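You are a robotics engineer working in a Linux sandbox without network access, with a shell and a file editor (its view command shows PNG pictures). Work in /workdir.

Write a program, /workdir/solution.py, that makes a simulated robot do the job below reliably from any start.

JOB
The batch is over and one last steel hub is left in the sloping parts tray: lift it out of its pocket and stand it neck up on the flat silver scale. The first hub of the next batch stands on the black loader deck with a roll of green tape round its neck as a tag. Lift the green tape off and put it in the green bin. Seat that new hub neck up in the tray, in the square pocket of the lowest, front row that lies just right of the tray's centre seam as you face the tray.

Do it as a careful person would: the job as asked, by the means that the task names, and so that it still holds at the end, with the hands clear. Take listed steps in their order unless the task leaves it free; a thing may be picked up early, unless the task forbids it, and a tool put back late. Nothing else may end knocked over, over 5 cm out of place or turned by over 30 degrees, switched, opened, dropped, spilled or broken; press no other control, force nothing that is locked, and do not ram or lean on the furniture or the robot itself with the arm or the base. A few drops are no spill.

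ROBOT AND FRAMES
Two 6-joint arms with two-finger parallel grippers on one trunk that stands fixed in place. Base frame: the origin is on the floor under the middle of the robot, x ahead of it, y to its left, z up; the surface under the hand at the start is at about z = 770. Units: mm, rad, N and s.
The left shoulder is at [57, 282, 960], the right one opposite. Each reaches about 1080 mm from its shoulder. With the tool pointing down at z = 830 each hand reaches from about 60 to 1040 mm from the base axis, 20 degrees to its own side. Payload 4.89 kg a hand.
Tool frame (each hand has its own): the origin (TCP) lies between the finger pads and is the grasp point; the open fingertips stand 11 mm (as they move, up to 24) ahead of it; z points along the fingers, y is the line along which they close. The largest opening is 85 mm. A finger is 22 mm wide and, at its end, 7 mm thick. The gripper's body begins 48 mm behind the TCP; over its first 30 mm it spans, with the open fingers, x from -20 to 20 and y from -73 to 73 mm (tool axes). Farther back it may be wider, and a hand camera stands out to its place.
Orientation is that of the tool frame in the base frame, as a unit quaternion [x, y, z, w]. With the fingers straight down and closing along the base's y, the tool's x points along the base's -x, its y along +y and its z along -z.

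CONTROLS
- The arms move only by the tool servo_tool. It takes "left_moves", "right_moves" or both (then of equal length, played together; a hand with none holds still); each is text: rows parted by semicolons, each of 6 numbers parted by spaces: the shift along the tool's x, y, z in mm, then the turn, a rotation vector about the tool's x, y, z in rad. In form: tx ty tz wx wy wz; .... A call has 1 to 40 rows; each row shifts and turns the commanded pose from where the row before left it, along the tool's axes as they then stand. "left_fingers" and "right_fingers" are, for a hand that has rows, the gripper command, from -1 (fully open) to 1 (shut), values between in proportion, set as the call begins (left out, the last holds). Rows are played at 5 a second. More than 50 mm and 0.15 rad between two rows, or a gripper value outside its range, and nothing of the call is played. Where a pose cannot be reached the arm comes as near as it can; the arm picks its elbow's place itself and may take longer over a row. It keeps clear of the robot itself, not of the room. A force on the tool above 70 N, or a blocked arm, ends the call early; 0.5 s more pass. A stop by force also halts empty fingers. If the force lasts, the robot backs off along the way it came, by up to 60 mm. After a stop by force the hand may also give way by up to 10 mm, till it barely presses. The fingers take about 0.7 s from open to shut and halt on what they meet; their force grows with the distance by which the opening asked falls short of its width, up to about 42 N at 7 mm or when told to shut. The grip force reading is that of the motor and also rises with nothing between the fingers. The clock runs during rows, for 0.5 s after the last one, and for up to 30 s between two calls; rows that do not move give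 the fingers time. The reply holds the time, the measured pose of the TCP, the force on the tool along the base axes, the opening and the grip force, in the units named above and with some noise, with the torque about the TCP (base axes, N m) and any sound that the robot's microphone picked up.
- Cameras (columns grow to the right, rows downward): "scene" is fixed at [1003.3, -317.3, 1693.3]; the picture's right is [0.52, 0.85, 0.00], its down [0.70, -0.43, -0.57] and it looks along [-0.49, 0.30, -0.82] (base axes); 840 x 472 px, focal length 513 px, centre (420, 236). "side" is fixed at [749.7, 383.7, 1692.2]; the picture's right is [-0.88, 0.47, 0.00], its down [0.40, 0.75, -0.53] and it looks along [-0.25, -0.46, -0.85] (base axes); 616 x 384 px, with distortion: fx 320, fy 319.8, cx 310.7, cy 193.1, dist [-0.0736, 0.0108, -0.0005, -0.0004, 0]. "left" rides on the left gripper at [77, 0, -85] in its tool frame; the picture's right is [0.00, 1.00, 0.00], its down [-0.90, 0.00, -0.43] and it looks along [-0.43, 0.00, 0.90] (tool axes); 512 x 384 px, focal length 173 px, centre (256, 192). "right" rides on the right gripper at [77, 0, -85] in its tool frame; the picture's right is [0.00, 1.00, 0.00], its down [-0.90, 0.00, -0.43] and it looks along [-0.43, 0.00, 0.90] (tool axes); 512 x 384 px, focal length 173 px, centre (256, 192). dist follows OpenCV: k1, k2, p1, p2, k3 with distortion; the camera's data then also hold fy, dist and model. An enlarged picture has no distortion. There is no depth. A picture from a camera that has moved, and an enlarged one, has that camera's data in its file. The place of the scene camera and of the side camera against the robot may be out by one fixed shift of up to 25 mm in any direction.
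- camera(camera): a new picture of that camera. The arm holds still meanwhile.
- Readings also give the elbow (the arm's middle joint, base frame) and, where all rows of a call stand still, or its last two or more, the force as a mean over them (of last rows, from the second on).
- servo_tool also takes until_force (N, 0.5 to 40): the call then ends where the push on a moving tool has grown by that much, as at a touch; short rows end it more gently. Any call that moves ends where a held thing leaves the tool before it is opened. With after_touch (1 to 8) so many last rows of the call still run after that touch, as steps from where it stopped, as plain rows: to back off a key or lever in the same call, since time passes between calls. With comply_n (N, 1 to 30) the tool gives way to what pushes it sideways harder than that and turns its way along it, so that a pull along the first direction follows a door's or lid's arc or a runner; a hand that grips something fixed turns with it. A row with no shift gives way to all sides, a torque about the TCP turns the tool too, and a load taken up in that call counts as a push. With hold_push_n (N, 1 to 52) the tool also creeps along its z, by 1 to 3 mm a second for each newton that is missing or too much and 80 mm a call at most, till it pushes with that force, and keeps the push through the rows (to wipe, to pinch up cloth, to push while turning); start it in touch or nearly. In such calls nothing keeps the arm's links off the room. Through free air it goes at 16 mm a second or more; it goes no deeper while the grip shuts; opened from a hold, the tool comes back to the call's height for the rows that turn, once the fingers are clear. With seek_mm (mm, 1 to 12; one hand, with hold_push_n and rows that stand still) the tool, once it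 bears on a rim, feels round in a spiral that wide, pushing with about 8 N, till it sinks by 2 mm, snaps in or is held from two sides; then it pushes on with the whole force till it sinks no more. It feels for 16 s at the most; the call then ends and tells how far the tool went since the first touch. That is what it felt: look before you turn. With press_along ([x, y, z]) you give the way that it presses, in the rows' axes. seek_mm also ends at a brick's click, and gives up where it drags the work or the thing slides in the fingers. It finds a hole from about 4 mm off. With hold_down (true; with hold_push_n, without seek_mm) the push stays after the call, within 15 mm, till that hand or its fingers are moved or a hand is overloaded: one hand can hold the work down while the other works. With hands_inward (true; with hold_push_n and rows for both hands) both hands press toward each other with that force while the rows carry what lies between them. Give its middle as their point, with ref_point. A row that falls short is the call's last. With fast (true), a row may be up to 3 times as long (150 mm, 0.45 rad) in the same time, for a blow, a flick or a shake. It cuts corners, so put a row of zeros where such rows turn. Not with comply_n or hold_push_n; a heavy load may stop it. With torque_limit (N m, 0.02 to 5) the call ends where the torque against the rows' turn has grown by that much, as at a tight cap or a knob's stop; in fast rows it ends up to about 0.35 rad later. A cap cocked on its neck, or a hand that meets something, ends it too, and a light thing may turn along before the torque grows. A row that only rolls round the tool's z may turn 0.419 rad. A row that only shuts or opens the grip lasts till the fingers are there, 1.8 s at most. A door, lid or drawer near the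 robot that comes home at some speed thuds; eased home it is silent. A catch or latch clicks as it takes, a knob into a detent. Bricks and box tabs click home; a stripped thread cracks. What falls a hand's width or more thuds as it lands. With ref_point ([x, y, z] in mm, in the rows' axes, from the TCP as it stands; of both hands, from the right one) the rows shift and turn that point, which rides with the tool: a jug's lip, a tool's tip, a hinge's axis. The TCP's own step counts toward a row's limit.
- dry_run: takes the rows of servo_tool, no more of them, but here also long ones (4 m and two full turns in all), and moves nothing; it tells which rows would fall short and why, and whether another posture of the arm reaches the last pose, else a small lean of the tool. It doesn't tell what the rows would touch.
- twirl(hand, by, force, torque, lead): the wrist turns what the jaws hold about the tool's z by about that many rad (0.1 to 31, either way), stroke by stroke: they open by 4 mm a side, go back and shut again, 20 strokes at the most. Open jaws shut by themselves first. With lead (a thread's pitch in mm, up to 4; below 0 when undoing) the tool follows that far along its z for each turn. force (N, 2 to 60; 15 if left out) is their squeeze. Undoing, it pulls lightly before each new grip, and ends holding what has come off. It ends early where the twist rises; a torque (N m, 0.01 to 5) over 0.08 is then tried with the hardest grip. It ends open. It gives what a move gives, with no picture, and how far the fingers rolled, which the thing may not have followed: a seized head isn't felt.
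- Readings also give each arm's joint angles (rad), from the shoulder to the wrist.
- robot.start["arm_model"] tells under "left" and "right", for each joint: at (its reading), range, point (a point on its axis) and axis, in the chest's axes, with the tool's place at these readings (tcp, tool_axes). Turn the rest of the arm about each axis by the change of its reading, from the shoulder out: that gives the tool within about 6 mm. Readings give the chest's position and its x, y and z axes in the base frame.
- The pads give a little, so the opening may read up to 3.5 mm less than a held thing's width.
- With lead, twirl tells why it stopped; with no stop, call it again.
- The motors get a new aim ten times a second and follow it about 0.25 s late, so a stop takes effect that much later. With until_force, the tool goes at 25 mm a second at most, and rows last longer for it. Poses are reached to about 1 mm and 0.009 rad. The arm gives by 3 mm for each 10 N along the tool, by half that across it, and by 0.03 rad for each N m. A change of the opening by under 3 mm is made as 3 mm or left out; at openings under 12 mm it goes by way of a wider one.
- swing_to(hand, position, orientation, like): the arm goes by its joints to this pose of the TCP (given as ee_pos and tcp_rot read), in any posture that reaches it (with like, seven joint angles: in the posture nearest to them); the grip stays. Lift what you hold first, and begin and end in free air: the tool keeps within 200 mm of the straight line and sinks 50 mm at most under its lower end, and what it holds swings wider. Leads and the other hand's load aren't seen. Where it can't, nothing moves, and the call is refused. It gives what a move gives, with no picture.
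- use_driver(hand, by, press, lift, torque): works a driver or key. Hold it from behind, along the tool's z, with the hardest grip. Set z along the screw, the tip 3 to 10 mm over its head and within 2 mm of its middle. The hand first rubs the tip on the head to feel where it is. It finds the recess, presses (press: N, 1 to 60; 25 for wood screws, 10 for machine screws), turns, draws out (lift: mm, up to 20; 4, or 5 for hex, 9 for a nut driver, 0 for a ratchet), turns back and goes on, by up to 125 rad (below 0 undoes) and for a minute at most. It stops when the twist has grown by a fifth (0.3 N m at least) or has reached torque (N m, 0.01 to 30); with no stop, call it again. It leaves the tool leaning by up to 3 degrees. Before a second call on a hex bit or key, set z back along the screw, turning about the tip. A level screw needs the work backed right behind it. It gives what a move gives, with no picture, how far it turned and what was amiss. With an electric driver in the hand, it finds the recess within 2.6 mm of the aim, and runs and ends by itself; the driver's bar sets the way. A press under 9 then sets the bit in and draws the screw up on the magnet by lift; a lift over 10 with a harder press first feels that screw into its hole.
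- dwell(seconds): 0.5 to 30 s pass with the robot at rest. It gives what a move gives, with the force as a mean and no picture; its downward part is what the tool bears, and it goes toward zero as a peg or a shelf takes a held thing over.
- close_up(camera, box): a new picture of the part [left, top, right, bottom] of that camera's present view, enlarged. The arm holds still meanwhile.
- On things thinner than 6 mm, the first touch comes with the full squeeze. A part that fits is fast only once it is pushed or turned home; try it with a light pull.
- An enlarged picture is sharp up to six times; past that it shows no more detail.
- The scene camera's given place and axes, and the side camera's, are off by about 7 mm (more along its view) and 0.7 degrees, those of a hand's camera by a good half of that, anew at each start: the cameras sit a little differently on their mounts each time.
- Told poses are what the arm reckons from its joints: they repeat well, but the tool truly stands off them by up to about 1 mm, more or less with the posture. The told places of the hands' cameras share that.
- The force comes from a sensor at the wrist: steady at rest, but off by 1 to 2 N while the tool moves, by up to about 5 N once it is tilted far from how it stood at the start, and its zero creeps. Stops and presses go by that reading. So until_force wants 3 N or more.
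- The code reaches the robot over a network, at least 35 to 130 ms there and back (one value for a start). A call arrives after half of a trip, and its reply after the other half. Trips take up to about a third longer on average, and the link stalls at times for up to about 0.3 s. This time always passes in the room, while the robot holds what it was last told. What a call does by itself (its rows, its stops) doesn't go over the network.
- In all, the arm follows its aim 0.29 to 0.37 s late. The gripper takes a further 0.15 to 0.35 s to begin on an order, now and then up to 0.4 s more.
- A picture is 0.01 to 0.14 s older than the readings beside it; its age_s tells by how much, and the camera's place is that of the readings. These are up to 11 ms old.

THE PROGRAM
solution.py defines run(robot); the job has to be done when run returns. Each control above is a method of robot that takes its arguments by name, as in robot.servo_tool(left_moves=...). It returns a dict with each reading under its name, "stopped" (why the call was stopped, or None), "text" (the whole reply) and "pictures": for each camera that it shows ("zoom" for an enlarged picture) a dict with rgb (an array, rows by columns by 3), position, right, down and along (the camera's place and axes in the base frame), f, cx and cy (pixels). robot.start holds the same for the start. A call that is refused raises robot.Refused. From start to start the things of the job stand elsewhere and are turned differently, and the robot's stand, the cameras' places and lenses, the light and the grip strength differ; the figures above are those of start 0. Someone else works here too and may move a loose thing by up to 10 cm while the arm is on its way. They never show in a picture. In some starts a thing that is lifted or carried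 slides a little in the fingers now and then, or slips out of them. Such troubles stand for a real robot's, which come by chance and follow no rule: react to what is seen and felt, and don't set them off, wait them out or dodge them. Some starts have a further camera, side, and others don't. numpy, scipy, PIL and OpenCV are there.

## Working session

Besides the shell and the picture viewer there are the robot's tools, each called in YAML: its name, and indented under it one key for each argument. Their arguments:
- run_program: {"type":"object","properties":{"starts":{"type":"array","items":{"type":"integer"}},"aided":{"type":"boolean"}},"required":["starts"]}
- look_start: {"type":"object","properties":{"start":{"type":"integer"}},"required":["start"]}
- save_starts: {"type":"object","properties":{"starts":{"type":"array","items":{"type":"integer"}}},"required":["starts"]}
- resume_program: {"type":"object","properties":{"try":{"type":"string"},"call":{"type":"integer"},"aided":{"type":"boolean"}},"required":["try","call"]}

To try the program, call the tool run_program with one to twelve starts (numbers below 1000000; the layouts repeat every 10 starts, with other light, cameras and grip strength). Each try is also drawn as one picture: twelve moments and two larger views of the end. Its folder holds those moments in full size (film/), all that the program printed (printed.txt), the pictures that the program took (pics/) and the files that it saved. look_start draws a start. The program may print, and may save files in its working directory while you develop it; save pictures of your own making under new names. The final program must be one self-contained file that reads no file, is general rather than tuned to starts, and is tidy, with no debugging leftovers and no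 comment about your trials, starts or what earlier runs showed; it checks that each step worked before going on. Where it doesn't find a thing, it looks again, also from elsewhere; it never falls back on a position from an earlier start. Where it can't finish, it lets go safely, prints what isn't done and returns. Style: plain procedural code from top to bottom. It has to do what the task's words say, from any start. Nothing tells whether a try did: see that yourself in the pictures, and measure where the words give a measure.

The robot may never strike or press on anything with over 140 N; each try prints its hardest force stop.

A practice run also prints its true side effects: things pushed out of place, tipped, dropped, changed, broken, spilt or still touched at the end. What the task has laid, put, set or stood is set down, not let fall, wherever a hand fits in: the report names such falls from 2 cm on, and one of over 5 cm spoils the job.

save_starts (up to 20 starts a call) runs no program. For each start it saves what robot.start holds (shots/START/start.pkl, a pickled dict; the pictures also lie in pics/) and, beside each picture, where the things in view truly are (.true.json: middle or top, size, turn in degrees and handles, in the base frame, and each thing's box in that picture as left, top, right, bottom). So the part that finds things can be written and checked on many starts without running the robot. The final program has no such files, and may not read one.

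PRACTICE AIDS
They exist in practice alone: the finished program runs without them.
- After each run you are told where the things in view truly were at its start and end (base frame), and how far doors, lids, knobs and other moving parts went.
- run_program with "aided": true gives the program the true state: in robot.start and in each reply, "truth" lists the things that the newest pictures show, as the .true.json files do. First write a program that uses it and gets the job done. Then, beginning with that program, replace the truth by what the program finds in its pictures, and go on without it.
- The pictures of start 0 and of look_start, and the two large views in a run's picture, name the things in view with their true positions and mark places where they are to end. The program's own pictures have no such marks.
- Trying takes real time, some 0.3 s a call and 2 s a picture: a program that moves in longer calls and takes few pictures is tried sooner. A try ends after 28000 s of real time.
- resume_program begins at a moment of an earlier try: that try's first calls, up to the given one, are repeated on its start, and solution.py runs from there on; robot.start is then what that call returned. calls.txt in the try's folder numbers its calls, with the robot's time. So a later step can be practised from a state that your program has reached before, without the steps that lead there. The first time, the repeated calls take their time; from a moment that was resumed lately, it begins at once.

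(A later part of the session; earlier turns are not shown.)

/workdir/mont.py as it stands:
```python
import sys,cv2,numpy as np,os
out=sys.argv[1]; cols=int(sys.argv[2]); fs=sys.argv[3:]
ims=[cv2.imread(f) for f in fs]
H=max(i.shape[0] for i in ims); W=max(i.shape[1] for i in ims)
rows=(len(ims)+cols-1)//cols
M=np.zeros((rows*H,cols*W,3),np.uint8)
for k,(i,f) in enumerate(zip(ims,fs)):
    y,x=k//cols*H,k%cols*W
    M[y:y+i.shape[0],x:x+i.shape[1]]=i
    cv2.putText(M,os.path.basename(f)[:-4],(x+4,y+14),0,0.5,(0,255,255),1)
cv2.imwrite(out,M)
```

```bash
cd /workdir; grep -v truth runs/003_start0/printed.txt | cut -c1-250; ls runs/003_start0/pics/*.png | xargs -n1 basename | tr '\n' ' '; P=runs/003_start0/pics;  python3 mont.py v/b.png 4 $(ls $P/*_left.png $P/*_right.png | sort | grep -v 000_ | sed -n '3,6p;7p;10,13p;14p;15p;18,23p' | head -16)
```

```text
['steel hub', 'parts scale pan', 'insulating tape', 'green parts bin', 'steel hub', 'middle front tray pocket', 'red bore plug', 'parts scale', 'parts scale tare button']
left to [ 759.  154. 1032.] at [ 758.8  153.6 1032. ] roterr [ 0.     0.002 -0.002] None [-0.3, 0.2, 0.9] 85.2 0.0 []
left to [748.5 266.  972.3] at [748.7 266.5 972.7] roterr [0.    0.001 0.   ] None [-0.1, 0.0, -1.8] 85.2 0.0 []
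left to [769.5 266.  894. ] at [769.6 265.6 893. ] roterr [0.    0.001 0.   ] None [0.2, -0.1, -1.0] 85.2 0.0 []
grip left 1 31.9 41.7 [0.4, 0.0, -0.7] 7.5 None
left to [757.6 266.  938.4] at [757.5 266.1 938. ] roterr [ 0.002 -0.001 -0.   ] None [0.4, -0.4, -8.2] 31.9 41.6 []
left to [578. 180. 910.] at [577.2 180.1 910. ] roterr [-0.004  0.004  0.002] None [0.9, -0.2, -7.2] 31.9 41.7 []
left to [478. 180. 868.] at [478.5 180.9 867.8] roterr [-0.004  0.002  0.002] None [0.6, 0.2, -7.6] 31.9 41.2 []
left to [478. 180. 846.] at [478.2 180.  852.1] roterr [ 0.002 -0.006  0.002] stopped in row 8 (left hand): the force on the tool changed by as much as was asked; the commanded pose now lies on the row's line, as far along as the tool got [-0.4, -0.5
time: 15.3
left_ee_pos: [478.2, 180.0, 852.1]
left_tcp_rot: [0.001, 1.0, -0.001, 0.003]
left_wrist_force: [-0.4, -0.5, -6.9]
left_moment: [0.11, -0.1, 0.0]
left_gripper_width: 31.9
left_gripper_force: 42.0
left_joint angles: [0.239, 0.211, 0.0, 2.161, 2.377, 1.571, 0.237]
left_elbow: [145.1, 392.0, 
grip left -1 84.8 0.1 [0.2, -0.5, -0.2] 16.9 None
left to [478. 180. 988.] at [477.6 180.5 987.9] roterr [0.008 0.    0.002] None [0.6, -0.3, -0.6] 84.8 0.1 []
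left to [ 500  300 1100] at [ 499.4  299.1 1101. ] roterr [ 0.004  0.    -0.004] None [0.4, -0.1, -1.2] 84.8 0.1 []
right to [510. -30. 936.] at [509.5 -30.1 936. ] roterr [0.004 0.    0.   ] None [0.2, -0.5, 0.5] 85.2 0.1 []
right to [510. -30. 871.] at [510.2 -29.6 871. ] roterr [-0.004  0.002  0.   ] None [0.2, -0.8, 0.2] 85.2 0.0 []
right to [510. -30. 829.] at [509.9 -30.3 828.4] roterr [-0.002 -0.002  0.   ] None [-0.1, -0.6, 0.2] 85.2 0.0 []
grip right 1 61.9 41.4 [0.2, 0.0, 0.3] 26.6 None
right to [510. -30. 891.] at [510.1 -29.6 891.3] roterr [0.002 0.006 0.   ] None [0.1, -0.1, -0.2] 61.9 41.6 []
right to [ 572. -376.  900.] at [ 572.  -376.2  899. ] roterr [-0.002 -0.004 -0.003] None [0.4, 0.3, -0.5] 61.9 41.6 []
right to [ 572. -376.  900.] at [ 572.1 -376.1  899.4] roterr [-0.002 -0.004 -0.003] None [-0.2, -0.1, -0.2] 61.9 41.3 []
right to [ 572. -376.  815.] at [ 572.  -375.5  815.8] roterr [-0.002 -0.     0.005] None [0.3, -0.3, 0.2] 61.9 41.3 []
right to [ 572. -376.  785.] at [ 572.2 -376.2  796. ] roterr [-0.002 -0.     0.007] stopped in row 9 (right hand): the force on the tool changed by as much as was asked; the commanded pose now lies on the row's line, as far along as the tool got [0.
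grip right -1 85.2 0.1 [0.1, -0.2, 0.1] 37.8 None
right to [ 572. -376.  950.] at [ 571.  -376.3  950. ] roterr [-0.002 -0.006 -0.001] None [0.1, -0.7, 0.3] 85.2 0.1 []
right to [ 500 -300 1100] at [ 500.6 -300.4 1100.3] roterr [ 0.     0.002 -0.004] None [0.4, -0.6, -0.1] 85.2 0.1 []
left to [510. -30. 936.] at [509.3 -30.3 936.3] roterr [-0.004  0.002 -0.004] None [0.3, 0.0, 0.3] 84.8 0.0 []
left to [510. -30. 876.] at [510.3 -29.6 876.8] roterr [ 0.004 -0.004  0.004] None [-0.1, -0.8, -0.2] 84.8 0.1 []
left to [510. -30. 835.] at [510.3 -30.6 834.8] roterr [ 0.002 -0.002 -0.004] None [0.0, -0.2, -0.2] 84.8 0.1 []
grip left 1 31.9 41.6 [0.9, 0.8, 0.3] 48.0 None
left to [510. -30. 916.] at [511.  -29.5 916.1] roterr [0.    0.002 0.006] None [0.3, 0.1, -7.2] 31.9 42.1 []
left to [764.4  54.  923.8] at [764.3  53.8 923.5] roterr [0.    0.007 0.   ] None [0.1, -0.3, -8.2] 31.9 41.7 []
left to [774.  54. 888.] at [772.2  53.8 894.8] roterr [-0.004 -0.003  0.001] stopped in row 13 (left hand): the force on the tool changed by as much as was asked; the commanded pose now lies on the row's line, as far along as the tool got [-0.4, 0.0
grip left -1 85.2 0.1 [0.2, -1.0, -0.5] 57.7 None
left to [747.6  54.  986.5] at [747.4  53.2 985.9] roterr [-0.002 -0.005  0.   ] None [0.0, -0.4, -1.6] 84.8 0.1 []
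left to [ 500  300 1100] at [ 500.4  300.9 1100.2] roterr [0.006 0.002 0.002] None [0.0, -0.3, -0.3] 84.8 0.1 []
000_left.png 000_right.png 000_scene.png 000_side.png 002_left.png 004_left.png 007_left.png 009_left.png 011_left.png 014_left.png 016_left.png 021_left.png 024_right.png 027_right.png 029_right.png 031_right.png 034_right.png 036_right.png 040_right.png 045_right.png 048_left.png 051_left.png 053_left.png 057_left.png 059_left.png 062_left.png 065_left.png 068_scene.png 
```

View /workdir/v/b.png

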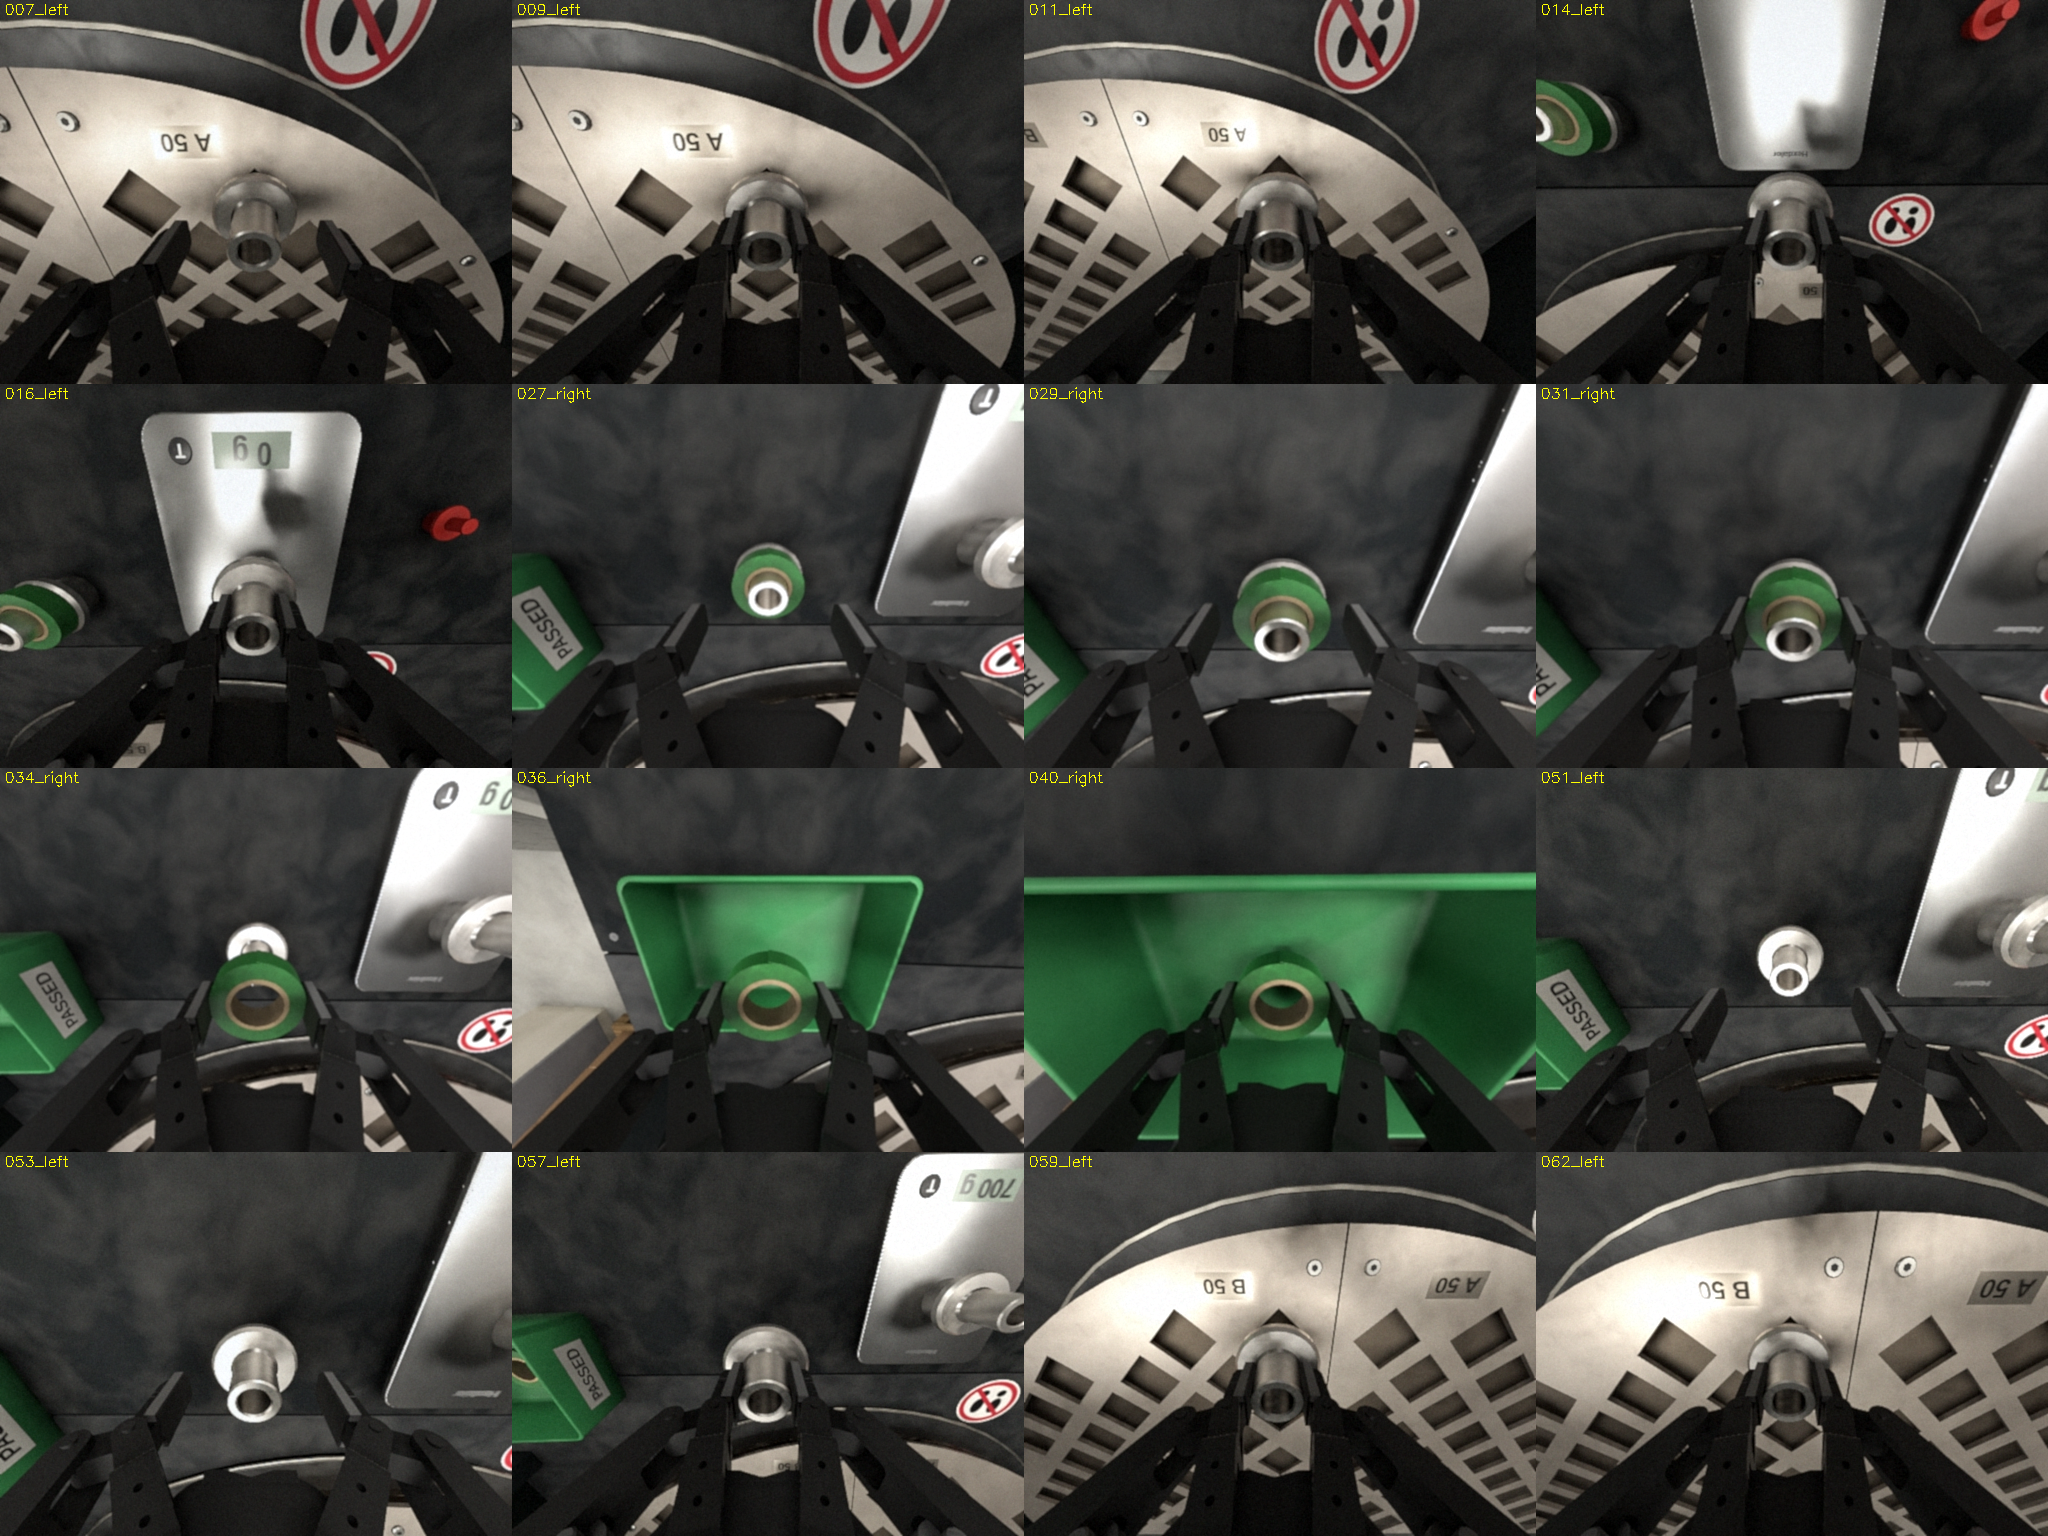

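run_program:
  starts: [1,2,3,4,5,6,7,8,9,10,11,12]
  aided: true

```text
start 1: the program ran to its end; ended at 65 s after 57 calls; force stops 0; side effects: none; picture: runs/004_start1/film.png
truly, at the start (base frame, mm): steel hub middle [777.0, 266.0, 866.0], turned 180.0 degrees; parts scale pan top [478.0, 180.0, 788.0], turned -90.0 degrees; insulating tape middle [510.0, -30.0, 816.0], turned -90.0 degrees; green parts bin middle [422.0, -373.0, 810.0], turned -90.0 degrees; steel hub middle [510.0, -30.0, 806.0], turned -90.0 degrees; middle front tray pocket top [789.0, 54.0, 832.0], turned -46.0 degrees; parts scale middle [460.0, 180.0, 779.0], turned -90.0 degrees; red bore plug middle [430.0, 360.0, 787.0], turned -90.0 degrees; parts scale tare button middle [374.0, 125.0, 789.0], slid to -0.0 (shut 0.0, open 2.0)
truly, at the end (base frame, mm): steel hub middle [478.0, 180.0, 824.0], turned -180.0 degrees; parts scale pan top [478.0, 180.0, 788.0], turned -90.0 degrees; insulating tape middle [423.0, -373.0, 783.0], turned 180.0 degrees; green parts bin middle [422.0, -373.0, 810.0], turned -90.0 degrees; steel hub middle [780.0, 55.0, 867.0], turned -90.0 degrees; middle front tray pocket top [789.0, 54.0, 832.0], turned -46.0 degrees; red bore plug middle [430.0, 360.0, 787.0], turned -90.0 degrees; parts scale middle [460.0, 180.0, 779.0], turned -90.0 degrees; parts scale tare button middle [374.0, 125.0, 789.0], slid to -0.0 (shut 0.0, open 2.0)
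truly, parts that move: parts scale tare button slides from 0 (shut) to 2 (open) mm: -0 at the start, -0 to -0 on the way, -0 at the end
-30.  835.4] roterr [-0.002  0.     0.004] None [0.7, 0.2, 0.6] 85.1 0.2 []
  truth  48.7 [('el hub', [478.0, 180.0, 824.0], 0, -180.0), ('g tape', [423.0, -373.0, 783.0], 0, 180.0), ('ts bin', [422.0, -373.0, 810.0], 0, -90.0), ('el hub', [510.0, -30.0, 806.0], 0, -90.0), (' scale', [460.0, 180.0, 779.0], 0, -90.0), ('e plug', [430.0, 360.0, 787.0], 0, -90.0)]
grip left 1 31.9 30.7 [0.7, -0.5, 0.7] 50.8 None
left to [510. -30. 916.] at [510.6 -29.5 916. ] roterr [-0.002  0.     0.004] None [0.3, 0.3, -6.9] 31.9 30.7 []
  truth  52.5 [('el hub', [478.0, 180.0, 824.0], 0, -180.0), ('g tape', [423.0, -373.0, 783.0], 0, 180.0), ('ts bin', [422.0, -373.0, 810.0], 0, -90.0), ('el hub', [511.0, -29.0, 887.0], 0, -90.0), (' scale', [460.0, 180.0, 779.0], 0, -90.0), ('e plug', [430.0, 360.0, 787.0], 0, -90.0)]
left to [764.4  54.  923.8] at [764.   55.5 922.9] roterr [ 0.001  0.003 -0.004] None [-0.2, -0.8, -6.0] 31.9 30.9 []
  truth  55.1 [('el hub', [478.0, 180.0, 824.0], 0, -180.0), ('g tape', [423.0, -373.0, 783.0], 0, 180.0), ('ts bin', [422.0, -373.0, 810.0], 0, -90.0), ('el hub', [771.0, 56.0, 895.0], 15, -90.0), (' scale', [460.0, 180.0, 779.0], 0, -90.0)]
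left to [774.  54. 888.] at [772.5  54.  894.9] roterr [ 0.001  0.003 -0.004] stopped in row 13 (left hand): the force on the tool changed by as much as was asked; the commanded pose now lies on the row's line, as far along as the tool got [-1.3, -0.2, -5.1] 31.9 30.8 []
  truth  58.5 [('el hub', [478.0, 180.0, 824.0], 0, -180.0), ('g tape', [423.0, -373.0, 783.0], 0, 180.0), ('ts bin', [422.0, -373.0, 810.0], 0, -90.0), ('el hub', [780.0, 54.0, 867.0], 15, -90.0), (' scale', [460.0, 180.0, 779.0], 0, -90.0)]
grip left -1 84.8 0.0 [0.0, 0.0, 0.0] 60.6 None
left to [747.6  54.  986.5] at [747.8  54.  986.2] roterr [ 0.001 -0.001 -0.004] None [-0.5, -0.4, 0.0] 84.8 0.2 []
  truth  62.0 [('el hub', [478.0, 180.0, 824.0], 0, -180.0), ('g tape', [423.0, -373.0, 783.0], 0, 180.0), ('ts bin', [422.0, -373.0, 810.0], 0, -90.0), ('el hub', [780.0, 55.0, 867.0], 15, -90.0), (' scale', [460.0, 180.0, 779.0], 0, -90.0)]
left to [ 500  300 1100] at [ 500.6  300.7 1100.9] roterr [-0.006 -0.004  0.008] None [0.5, -0.3, 0.3] 84.8 0.0 []
  truth  64.6 [('el hub', [478.0, 180.0, 824.0], 0, -180.0), ('g tape', [423.0, -373.0, 783.0], 0, 180.0), ('ts bin', [422.0, -373.0, 810.0], 0, -90.0), ('el hub', [780.0, 55.0, 867.0], 15, -90.0), ('e plug', [430.0, 360.0, 787.0], 0, -90.0), (' scale', [460.0, 180.0, 779.0], 0, -90.0)]

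start 2: the program ran to its end; ended at 64 s after 57 calls; force stops 0; side effects: none; picture: runs/004_start2/film.png
truly, at the start (base frame, mm): steel hub middle [777.0, 266.0, 866.0], turned 180.0 degrees; parts scale pan top [478.0, 180.0, 788.0], turned -90.0 degrees; insulating tape middle [510.0, -30.0, 816.0], turned -90.0 degrees; green parts bin middle [549.0, -437.0, 810.0], turned 179.0 degrees; steel hub middle [510.0, -30.0, 806.0], turned -90.0 degrees; middle front tray pocket top [789.0, 54.0, 832.0], turned -46.0 degrees; parts scale middle [460.0, 180.0, 779.0], turned -90.0 degrees; red bore plug middle [430.0, 360.0, 787.0], turned -90.0 degrees; parts scale tare button middle [374.0, 125.0, 789.0], slid to -0.0 (shut 0.0, open 2.0)
truly, at the end (base frame, mm): steel hub middle [480.0, 180.0, 824.0], turned -180.0 degrees; parts scale pan top [478.0, 180.0, 788.0], turned -90.0 degrees; insulating tape middle [549.0, -437.0, 783.0], turned -91.0 degrees; green parts bin middle [549.0, -437.0, 810.0], turned 179.0 degrees; steel hub middle [780.0, 49.0, 873.0], turned -90.0 degrees; middle front tray pocket top [789.0, 54.0, 832.0], turned -46.0 degrees; red bore plug middle [430.0, 360.0, 787.0], turned -90.0 degrees; parts scale middle [460.0, 180.0, 779.0], turned -90.0 degrees; parts scale tare button middle [374.0, 125.0, 789.0], slid to -0.0 (shut 0.0, open 2.0)
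truly, parts that move: parts scale tare button slides from 0 (shut) to 2 (open) mm: -0 at the start, -0 to -0 on the way, -0 at the end
.6] roterr [ 0.002 -0.002  0.004] None [0.3, -0.6, -0.8] 85.2 0.0 []
  truth  49.8 [('el hub', [480.0, 180.0, 824.0], 0, -180.0), ('g tape', [549.0, -437.0, 783.0], 0, -91.0), ('ts bin', [549.0, -437.0, 810.0], 0, 179.0), ('el hub', [510.0, -30.0, 806.0], 0, -90.0), (' scale', [460.0, 180.0, 779.0], 0, -90.0), ('e plug', [430.0, 360.0, 787.0], 0, -90.0)]
grip left 1 32.1 20.1 [0.3, -0.9, -0.8] 51.9 None
left to [510. -30. 916.] at [509.7 -29.7 916.4] roterr [ 0.002 -0.002  0.004] None [-0.6, -0.2, -8.1] 32.1 19.7 []
  truth  53.6 [('el hub', [480.0, 180.0, 824.0], 0, -180.0), ('g tape', [549.0, -437.0, 783.0], 0, -91.0), ('ts bin', [549.0, -437.0, 810.0], 0, 179.0), ('el hub', [509.0, -30.0, 888.0], 0, -90.0), (' scale', [460.0, 180.0, 779.0], 0, -90.0), ('e plug', [430.0, 360.0, 787.0], 0, -90.0)]
left to [764.4  54.  923.8] at [764.6  54.7 923.2] roterr [-0.002  0.007 -0.002] None [-1.1, 0.0, -7.5] 32.1 19.6 []
  truth  56.2 [('el hub', [480.0, 180.0, 824.0], 0, -180.0), ('g tape', [549.0, -437.0, 783.0], 0, -91.0), ('ts bin', [549.0, -437.0, 810.0], 0, 179.0), ('el hub', [771.0, 55.0, 895.0], 13, -90.0), (' scale', [460.0, 180.0, 779.0], 0, -90.0)]
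left to [774.  54. 888.] at [769.2  54.4 906.6] roterr [-0.008 -0.003 -0.001] stopped in row 9 (left hand): the force on the tool changed by as much as was asked; the commanded pose now lies on the row's line, as far along as the tool got [-0.8, -0.4, -5.8] 32.1 19.8 []
  truth  58.8 [('el hub', [480.0, 180.0, 824.0], 0, -180.0), ('g tape', [549.0, -437.0, 783.0], 0, -91.0), ('ts bin', [549.0, -437.0, 810.0], 0, 179.0), ('el hub', [775.0, 55.0, 879.0], 10, -90.0), (' scale', [460.0, 180.0, 779.0], 0, -90.0)]
grip left -1 84.9 0.0 [-0.4, -0.4, -1.1] 60.6 None
left to [747.6  54.  986.5] at [747.2  53.5 986.4] roterr [-0.002 -0.001 -0.002] None [-0.6, -0.2, -0.9] 84.9 0.0 []
  truth  61.7 [('el hub', [480.0, 180.0, 824.0], 0, -180.0), ('g tape', [549.0, -437.0, 783.0], 0, -91.0), ('ts bin', [549.0, -437.0, 810.0], 0, 179.0), ('el hub', [780.0, 49.0, 873.0], 15, -90.0), (' scale', [460.0, 180.0, 779.0], 0, -90.0)]
left to [ 500  300 1100] at [ 500.4  300.2 1100.6] roterr [ 0.004 -0.006  0.002] None [-0.6, -0.5, -0.8] 84.9 0.0 []
  truth  64.3 [('el hub', [480.0, 180.0, 824.0], 0, -180.0), ('g tape', [549.0, -437.0, 783.0], 0, -91.0), ('ts bin', [549.0, -437.0, 810.0], 0, 179.0), ('el hub', [780.0, 49.0, 873.0], 15, -90.0), ('e plug', [430.0, 360.0, 787.0], 0, -90.0), (' scale', [460.0, 180.0, 779.0], 0, -90.0)]

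start 3: the program ran to its end; ended at 65 s after 57 calls; force stops 0; side effects: none; picture: runs/004_start3/film.png
truly, at the start (base frame, mm): steel hub middle [827.0, 266.0, 866.0], turned 180.0 degrees; parts scale pan top [528.0, 180.0, 788.0], turned -90.0 degrees; insulating tape middle [560.0, -30.0, 816.0], turned -90.0 degrees; green parts bin middle [504.0, -290.0, 810.0], turned 62.0 degrees; steel hub middle [560.0, -30.0, 806.0], turned -90.0 degrees; middle front tray pocket top [839.0, 54.0, 832.0], turned -46.0 degrees; parts scale middle [510.0, 180.0, 779.0], turned -90.0 degrees; parts scale tare button middle [424.0, 125.0, 789.0], slid to -0.0 (shut 0.0, open 2.0); red bore plug middle [480.0, 360.0, 787.0], turned -90.0 degrees
truly, at the end (base frame, mm): steel hub middle [529.0, 179.0, 824.0], turned 180.0 degrees; parts scale pan top [528.0, 180.0, 788.0], turned -90.0 degrees; insulating tape middle [504.0, -291.0, 783.0], turned -28.0 degrees; green parts bin middle [504.0, -290.0, 810.0], turned 62.0 degrees; steel hub middle [830.0, 53.0, 867.0], turned -90.0 degrees; middle front tray pocket top [839.0, 54.0, 832.0], turned -46.0 degrees; red bore plug middle [480.0, 360.0, 787.0], turned -90.0 degrees; parts scale middle [510.0, 180.0, 779.0], turned -90.0 degrees; parts scale tare button middle [424.0, 125.0, 789.0], slid to -0.0 (shut 0.0, open 2.0)
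truly, parts that move: parts scale tare button slides from 0 (shut) to 2 (open) mm: -0 at the start, -0 to -0 on the way, -0 at the end
30. 835.] at [560.5 -29.6 834.5] roterr [-0.002  0.004 -0.006] None [0.1, 0.4, 0.3] 85.1 0.1 []
  truth  48.6 [('el hub', [529.0, 179.0, 824.0], 0, 180.0), ('g tape', [504.0, -291.0, 783.0], 0, -28.0), ('ts bin', [504.0, -290.0, 810.0], 0, 62.0), ('el hub', [560.0, -30.0, 806.0], 0, -90.0), (' scale', [510.0, 180.0, 779.0], 0, -90.0), ('e plug', [480.0, 360.0, 787.0], 0, -90.0)]
grip left 1 32.0 34.7 [0.0, 0.1, 0.4] 50.9 None
left to [560. -30. 916.] at [559.3 -29.9 916. ] roterr [0.004 0.    0.002] None [-0.2, -0.9, -7.5] 32.0 34.9 []
  truth  52.6 [('el hub', [529.0, 179.0, 824.0], 0, 180.0), ('g tape', [504.0, -291.0, 783.0], 0, -28.0), ('ts bin', [504.0, -290.0, 810.0], 0, 62.0), ('el hub', [559.0, -30.0, 887.0], 0, -91.0), (' scale', [510.0, 180.0, 779.0], 0, -90.0), ('e plug', [480.0, 360.0, 787.0], 0, -90.0)]
left to [814.4  54.  923.8] at [814.4  54.2 925.2] roterr [-0.005  0.001  0.005] None [1.3, 1.3, -8.1] 32.0 34.5 []
  truth  55.3 [('el hub', [529.0, 179.0, 824.0], 0, 180.0), ('g tape', [504.0, -291.0, 783.0], 0, -28.0), ('ts bin', [504.0, -290.0, 810.0], 0, 62.0), ('el hub', [822.0, 54.0, 897.0], 15, -91.0), (' scale', [510.0, 180.0, 779.0], 0, -90.0)]
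left to [824.  54. 888.] at [823.5  53.7 894.9] roterr [ 0.    -0.005  0.002] stopped in row 13 (left hand): the force on the tool changed by as much as was asked; the commanded pose now lies on the row's line, as far along as the tool got [0.2, 1.1, -5.1] 32.0 35.1 []
  truth  58.7 [('el hub', [529.0, 179.0, 824.0], 0, 180.0), ('g tape', [504.0, -291.0, 783.0], 0, -28.0), ('ts bin', [504.0, -290.0, 810.0], 0, 62.0), ('el hub', [831.0, 53.0, 867.0], 15, -90.0), (' scale', [510.0, 180.0, 779.0], 0, -90.0)]
grip left -1 84.8 0.1 [1.0, 0.8, -1.3] 60.6 None
left to [797.6  54.  986.5] at [796.8  54.2 985.5] roterr [0.003 0.001 0.004] None [1.0, 1.3, -0.6] 84.8 0.1 []
  truth  61.9 [('el hub', [529.0, 179.0, 824.0], 0, 180.0), ('g tape', [504.0, -291.0, 783.0], 0, -28.0), ('ts bin', [504.0, -290.0, 810.0], 0, 62.0), ('el hub', [830.0, 53.0, 867.0], 15, -90.0), (' scale', [510.0, 180.0, 779.0], 0, -90.0)]
left to [ 500  300 1100] at [ 499.2  299.3 1100.3] roterr [-0.002 -0.006 -0.002] None [-0.6, -0.8, 0.1] 84.8 0.0 []
  truth  64.6 [('el hub', [529.0, 179.0, 824.0], 0, 180.0), ('g tape', [504.0, -291.0, 783.0], 0, -28.0), ('ts bin', [504.0, -290.0, 810.0], 0, 62.0), ('el hub', [830.0, 53.0, 867.0], 15, -90.0), ('e plug', [480.0, 360.0, 787.0], 0, -90.0), (' scale', [510.0, 180.0, 779.0], 0, -90.0)]

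start 4: the program ran to its end; ended at 64 s after 57 calls; force stops 0; side effects: none; picture: runs/004_start4/film.png
truly, at the start (base frame, mm): steel hub middle [827.0, 266.0, 866.0], turned -180.0 degrees; parts scale pan top [528.0, 180.0, 788.0], turned -90.0 degrees; insulating tape middle [560.0, -30.0, 816.0], turned -90.0 degrees; green parts bin middle [467.0, -381.0, 810.0], turned 81.0 degrees; steel hub middle [560.0, -30.0, 806.0], turned -90.0 degrees; middle front tray pocket top [839.0, 54.0, 832.0], turned -46.0 degrees; parts scale middle [510.0, 180.0, 779.0], turned -90.0 degrees; parts scale tare button middle [424.0, 125.0, 789.0], slid to -0.0 (shut 0.0, open 2.0); red bore plug middle [480.0, 360.0, 787.0], turned -90.0 degrees
truly, at the end (base frame, mm): steel hub middle [527.0, 181.0, 824.0], turned -180.0 degrees; parts scale pan top [528.0, 180.0, 788.0], turned -90.0 degrees; insulating tape middle [467.0, -381.0, 783.0], turned -9.0 degrees; green parts bin middle [467.0, -381.0, 810.0], turned 81.0 degrees; steel hub middle [830.0, 49.0, 873.0], turned -89.0 degrees; middle front tray pocket top [839.0, 54.0, 832.0], turned -46.0 degrees; red bore plug middle [480.0, 360.0, 787.0], turned -90.0 degrees; parts scale middle [510.0, 180.0, 779.0], turned -90.0 degrees; parts scale tare button middle [424.0, 125.0, 789.0], slid to -0.0 (shut 0.0, open 2.0)
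truly, parts that move: parts scale tare button slides from 0 (shut) to 2 (open) mm: -0 at the start, -0 to -0 on the way, -0 at the end
at [560.5 -31.3 834.8] roterr [ 0.    -0.006  0.008] None [0.1, 0.1, 0.1] 85.1 0.0 []
  truth  49.2 [('el hub', [527.0, 181.0, 824.0], 0, -180.0), ('g tape', [467.0, -381.0, 783.0], 0, -9.0), ('ts bin', [467.0, -381.0, 810.0], 0, 81.0), ('el hub', [560.0, -30.0, 806.0], 0, -90.0), (' scale', [510.0, 180.0, 779.0], 0, -90.0), ('e plug', [480.0, 360.0, 787.0], 0, -90.0)]
grip left 1 31.9 19.5 [0.5, -0.6, 0.2] 51.5 None
left to [560. -30. 916.] at [560.  -30.2 916.4] roterr [ 0.004 -0.002  0.   ] None [0.0, -0.3, -7.6] 31.9 20.1 []
  truth  53.2 [('el hub', [527.0, 181.0, 824.0], 0, -180.0), ('g tape', [467.0, -381.0, 783.0], 0, -9.0), ('ts bin', [467.0, -381.0, 810.0], 0, 81.0), ('el hub', [559.0, -30.0, 887.0], 0, -90.0), (' scale', [510.0, 180.0, 779.0], 0, -90.0), ('e plug', [480.0, 360.0, 787.0], 0, -90.0)]
left to [814.4  54.  923.8] at [814.1  55.4 923. ] roterr [-0.004  0.005  0.003] None [-0.4, -0.3, -6.6] 31.9 19.8 []
  truth  55.9 [('el hub', [527.0, 181.0, 824.0], 0, -180.0), ('g tape', [467.0, -381.0, 783.0], 0, -9.0), ('ts bin', [467.0, -381.0, 810.0], 0, 81.0), ('el hub', [821.0, 55.0, 895.0], 12, -90.0), (' scale', [510.0, 180.0, 779.0], 0, -90.0)]
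left to [824.  54. 888.] at [819.6  55.4 907.1] roterr [-0.002 -0.001  0.002] stopped in row 9 (left hand): the force on the tool changed by as much as was asked; the commanded pose now lies on the row's line, as far along as the tool got [-0.7, -1.3, -4.1] 31.9 20.1 []
  truth  58.5 [('el hub', [527.0, 181.0, 824.0], 0, -180.0), ('g tape', [467.0, -381.0, 783.0], 0, -9.0), ('ts bin', [467.0, -381.0, 810.0], 0, 81.0), ('el hub', [826.0, 55.0, 879.0], 8, -90.0), (' scale', [510.0, 180.0, 779.0], 0, -90.0)]
grip left -1 85.1 0.2 [0.0, -0.6, -0.1] 60.4 None
left to [797.6  54.  986.5] at [797.5  53.7 985.8] roterr [ 0.005  0.001 -0.009] None [-0.2, -0.2, -0.3] 85.1 0.1 []
  truth  61.5 [('el hub', [527.0, 181.0, 824.0], 0, -180.0), ('g tape', [467.0, -381.0, 783.0], 0, -9.0), ('ts bin', [467.0, -381.0, 810.0], 0, 81.0), ('el hub', [830.0, 49.0, 873.0], 15, -89.0), (' scale', [510.0, 180.0, 779.0], 0, -90.0)]
left to [ 500  300 1100] at [ 500.1  300.5 1101.3] roterr [ 0.    -0.006  0.   ] None [0.1, 0.0, -0.1] 85.1 0.0 []
  truth  64.2 [('el hub', [527.0, 181.0, 824.0], 0, -180.0), ('g tape', [467.0, -381.0, 783.0], 0, -9.0), ('ts bin', [467.0, -381.0, 810.0], 0, 81.0), ('el hub', [830.0, 49.0, 873.0], 15, -89.0), ('e plug', [480.0, 360.0, 787.0], 0, -90.0), (' scale', [510.0, 180.0, 779.0], 0, -90.0)]

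start 5: the program ran to its end; ended at 66 s after 57 calls; force stops 0; side effects: none; picture: runs/004_start5/film.png
truly, at the start (base frame, mm): steel hub middle [827.0, 266.0, 866.0], turned -180.0 degrees; parts scale pan top [528.0, 180.0, 788.0], turned -90.0 degrees; insulating tape middle [560.0, -30.0, 816.0], turned -90.0 degrees; green parts bin middle [572.0, -261.0, 810.0], turned 64.0 degrees; steel hub middle [560.0, -30.0, 806.0], turned -90.0 degrees; middle front tray pocket top [839.0, 54.0, 832.0], turned -46.0 degrees; parts scale middle [510.0, 180.0, 779.0], turned -90.0 degrees; parts scale tare button middle [424.0, 125.0, 789.0], slid to -0.0 (shut 0.0, open 2.0); red bore plug middle [480.0, 360.0, 787.0], turned -90.0 degrees
truly, at the end (base frame, mm): steel hub middle [528.0, 180.0, 824.0], turned -179.0 degrees; parts scale pan top [528.0, 180.0, 788.0], turned -90.0 degrees; insulating tape middle [572.0, -261.0, 783.0], turned -26.0 degrees; green parts bin middle [572.0, -261.0, 810.0], turned 64.0 degrees; steel hub middle [829.0, 54.0, 866.0], turned -90.0 degrees; middle front tray pocket top [839.0, 54.0, 832.0], turned -46.0 degrees; red bore plug middle [480.0, 360.0, 787.0], turned -90.0 degrees; parts scale middle [510.0, 180.0, 779.0], turned -90.0 degrees; parts scale tare button middle [424.0, 125.0, 789.0], slid to -0.0 (shut 0.0, open 2.0)
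truly, parts that move: parts scale tare button slides from 0 (shut) to 2 (open) mm: -0 at the start, -0 to -0 on the way, -0 at the end
3 -30.2 834.9] roterr [ 0.004 -0.002  0.004] None [-0.1, 0.2, -0.8] 85.1 0.0 []
  truth  49.0 [('el hub', [528.0, 180.0, 824.0], 0, -179.0), ('g tape', [572.0, -261.0, 783.0], 0, -26.0), ('ts bin', [572.0, -261.0, 810.0], 0, 64.0), ('el hub', [560.0, -30.0, 806.0], 0, -90.0), (' scale', [510.0, 180.0, 779.0], 0, -90.0), ('e plug', [480.0, 360.0, 787.0], 0, -90.0)]
grip left 1 31.9 37.8 [0.0, 0.5, -0.4] 51.3 None
left to [560. -30. 916.] at [559.6 -30.4 916.2] roterr [-0.006  0.     0.004] None [-0.6, 0.2, -7.7] 31.9 37.8 []
  truth  53.1 [('el hub', [528.0, 180.0, 824.0], 0, -179.0), ('g tape', [572.0, -261.0, 783.0], 0, -26.0), ('ts bin', [572.0, -261.0, 810.0], 0, 64.0), ('el hub', [559.0, -30.0, 887.0], 1, -90.0), (' scale', [510.0, 180.0, 779.0], 0, -90.0), ('e plug', [480.0, 360.0, 787.0], 0, -90.0)]
left to [814.4  54.  923.8] at [814.   55.6 924. ] roterr [ 0.004 -0.001 -0.003] None [0.0, -0.9, -7.1] 31.9 38.0 []
  truth  55.9 [('el hub', [528.0, 180.0, 824.0], 0, -179.0), ('g tape', [572.0, -261.0, 783.0], 0, -26.0), ('ts bin', [572.0, -261.0, 810.0], 0, 64.0), ('el hub', [821.0, 56.0, 896.0], 15, -90.0), (' scale', [510.0, 180.0, 779.0], 0, -90.0)]
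left to [824.  54. 888.] at [822.2  54.  894.4] roterr [-0.004  0.003 -0.001] stopped in row 13 (left hand): the force on the tool changed by as much as was asked; the commanded pose now lies on the row's line, as far along as the tool got [-0.6, 0.0, -4.4] 31.9 37.9 []
  truth  59.2 [('el hub', [528.0, 180.0, 824.0], 0, -179.0), ('g tape', [572.0, -261.0, 783.0], 0, -26.0), ('ts bin', [572.0, -261.0, 810.0], 0, 64.0), ('el hub', [829.0, 54.0, 867.0], 15, -90.0), (' scale', [510.0, 180.0, 779.0], 0, -90.0)]
grip left -1 84.7 0.0 [-0.1, 0.5, 0.3] 61.3 None
left to [797.6  54.  986.5] at [797.2  54.  986.3] roterr [-0.    -0.001 -0.002] None [-0.5, -0.6, -0.4] 84.7 0.0 []
  truth  62.7 [('el hub', [528.0, 180.0, 824.0], 0, -179.0), ('g tape', [572.0, -261.0, 783.0], 0, -26.0), ('ts bin', [572.0, -261.0, 810.0], 0, 64.0), ('el hub', [829.0, 54.0, 866.0], 15, -90.0), (' scale', [510.0, 180.0, 779.0], 0, -90.0)]
left to [ 500  300 1100] at [ 500.1  299.6 1099.7] roterr [-0.004 -0.004  0.002] None [-0.1, 0.1, -0.6] 84.7 0.0 []
  truth  65.4 [('el hub', [528.0, 180.0, 824.0], 0, -179.0), ('g tape', [572.0, -261.0, 783.0], 0, -26.0), ('ts bin', [572.0, -261.0, 810.0], 0, 64.0), ('el hub', [829.0, 54.0, 866.0], 15, -90.0), ('e plug', [480.0, 360.0, 787.0], 0, -90.0), (' scale', [510.0, 180.0, 779.0], 0, -90.0)]

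start 6: the program ran to its end; ended at 67 s after 57 calls; force stops 0; side effects: none; picture: runs/004_start6/film.png
truly, at the start (base frame, mm): steel hub middle [827.0, 266.0, 866.0], turned -180.0 degrees; parts scale pan top [528.0, 180.0, 788.0], turned -90.0 degrees; insulating tape middle [560.0, -30.0, 816.0], turned -90.0 degrees; green parts bin middle [638.0, -375.0, 810.0], turned -22.0 degrees; steel hub middle [560.0, -30.0, 806.0], turned -90.0 degrees; middle front tray pocket top [839.0, 54.0, 832.0], turned -46.0 degrees; parts scale middle [510.0, 180.0, 779.0], turned -90.0 degrees; parts scale tare button middle [424.0, 125.0, 789.0], slid to -0.0 (shut 0.0, open 2.0); red bore plug middle [480.0, 360.0, 787.0], turned -90.0 degrees
truly, at the end (base frame, mm): steel hub middle [529.0, 180.0, 824.0], turned -180.0 degrees; parts scale pan top [528.0, 180.0, 788.0], turned -90.0 degrees; insulating tape middle [639.0, -375.0, 783.0], turned -112.0 degrees; green parts bin middle [638.0, -375.0, 810.0], turned -22.0 degrees; steel hub middle [683.0, -16.0, 804.0], turned -78.0 degrees; middle front tray pocket top [839.0, 54.0, 832.0], turned -46.0 degrees; red bore plug middle [480.0, 360.0, 787.0], turned -90.0 degrees; parts scale middle [510.0, 180.0, 779.0], turned -90.0 degrees; parts scale tare button middle [424.0, 125.0, 789.0], slid to -0.0 (shut 0.0, open 2.0)
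truly, parts that move: parts scale tare button slides from 0 (shut) to 2 (open) mm: -0 at the start, -0 to -0 on the way, -0 at the end
60.  -29.9 835.1] roterr [ 0.    -0.008  0.008] None [0.0, -0.2, -0.4] 85.2 0.1 []
  truth  47.1 [('el hub', [529.0, 180.0, 824.0], 0, -180.0), ('g tape', [639.0, -375.0, 783.0], 0, -112.0), ('ts bin', [638.0, -375.0, 810.0], 0, -22.0), ('el hub', [560.0, -30.0, 806.0], 0, -90.0), (' scale', [510.0, 180.0, 779.0], 0, -90.0), ('e plug', [480.0, 360.0, 787.0], 0, -90.0)]
grip left 1 32.0 21.6 [0.2, -0.1, -0.6] 49.0 None
left to [560. -30. 916.] at [560.5 -29.9 915.6] roterr [-0.002  0.004 -0.002] None [-0.7, 0.5, -7.9] 32.0 21.7 []
  truth  50.7 [('el hub', [529.0, 180.0, 824.0], 0, -180.0), ('g tape', [639.0, -375.0, 783.0], 0, -112.0), ('ts bin', [638.0, -375.0, 810.0], 0, -22.0), ('el hub', [560.0, -30.0, 887.0], 1, -89.0), (' scale', [510.0, 180.0, 779.0], 0, -90.0), ('e plug', [480.0, 360.0, 787.0], 0, -90.0)]
left to [814.4  54.  923.8] at [716.5  21.8 921.3] roterr [ 0.002  0.106 -0.002] stopped in row 6 (left hand): the held thing left the tool; the commanded pose is now the measured one [-0.6, 0.3, -0.4] 0.0 17.8 []
  truth  52.4 [('el hub', [529.0, 180.0, 824.0], 0, -180.0), ('g tape', [639.0, -375.0, 783.0], 0, -112.0), ('ts bin', [638.0, -375.0, 810.0], 0, -22.0), ('el hub', [667.0, -20.0, 803.0], 92, -67.0), (' scale', [510.0, 180.0, 779.0], 0, -90.0), ('e plug', [480.0, 360.0, 787.0], 0, -90.0)]
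left to [824.  54. 888.] at [824.   53.7 887.9] roterr [0.001 0.005 0.008] None [0.2, -0.1, -1.3] 0.0 17.2 []
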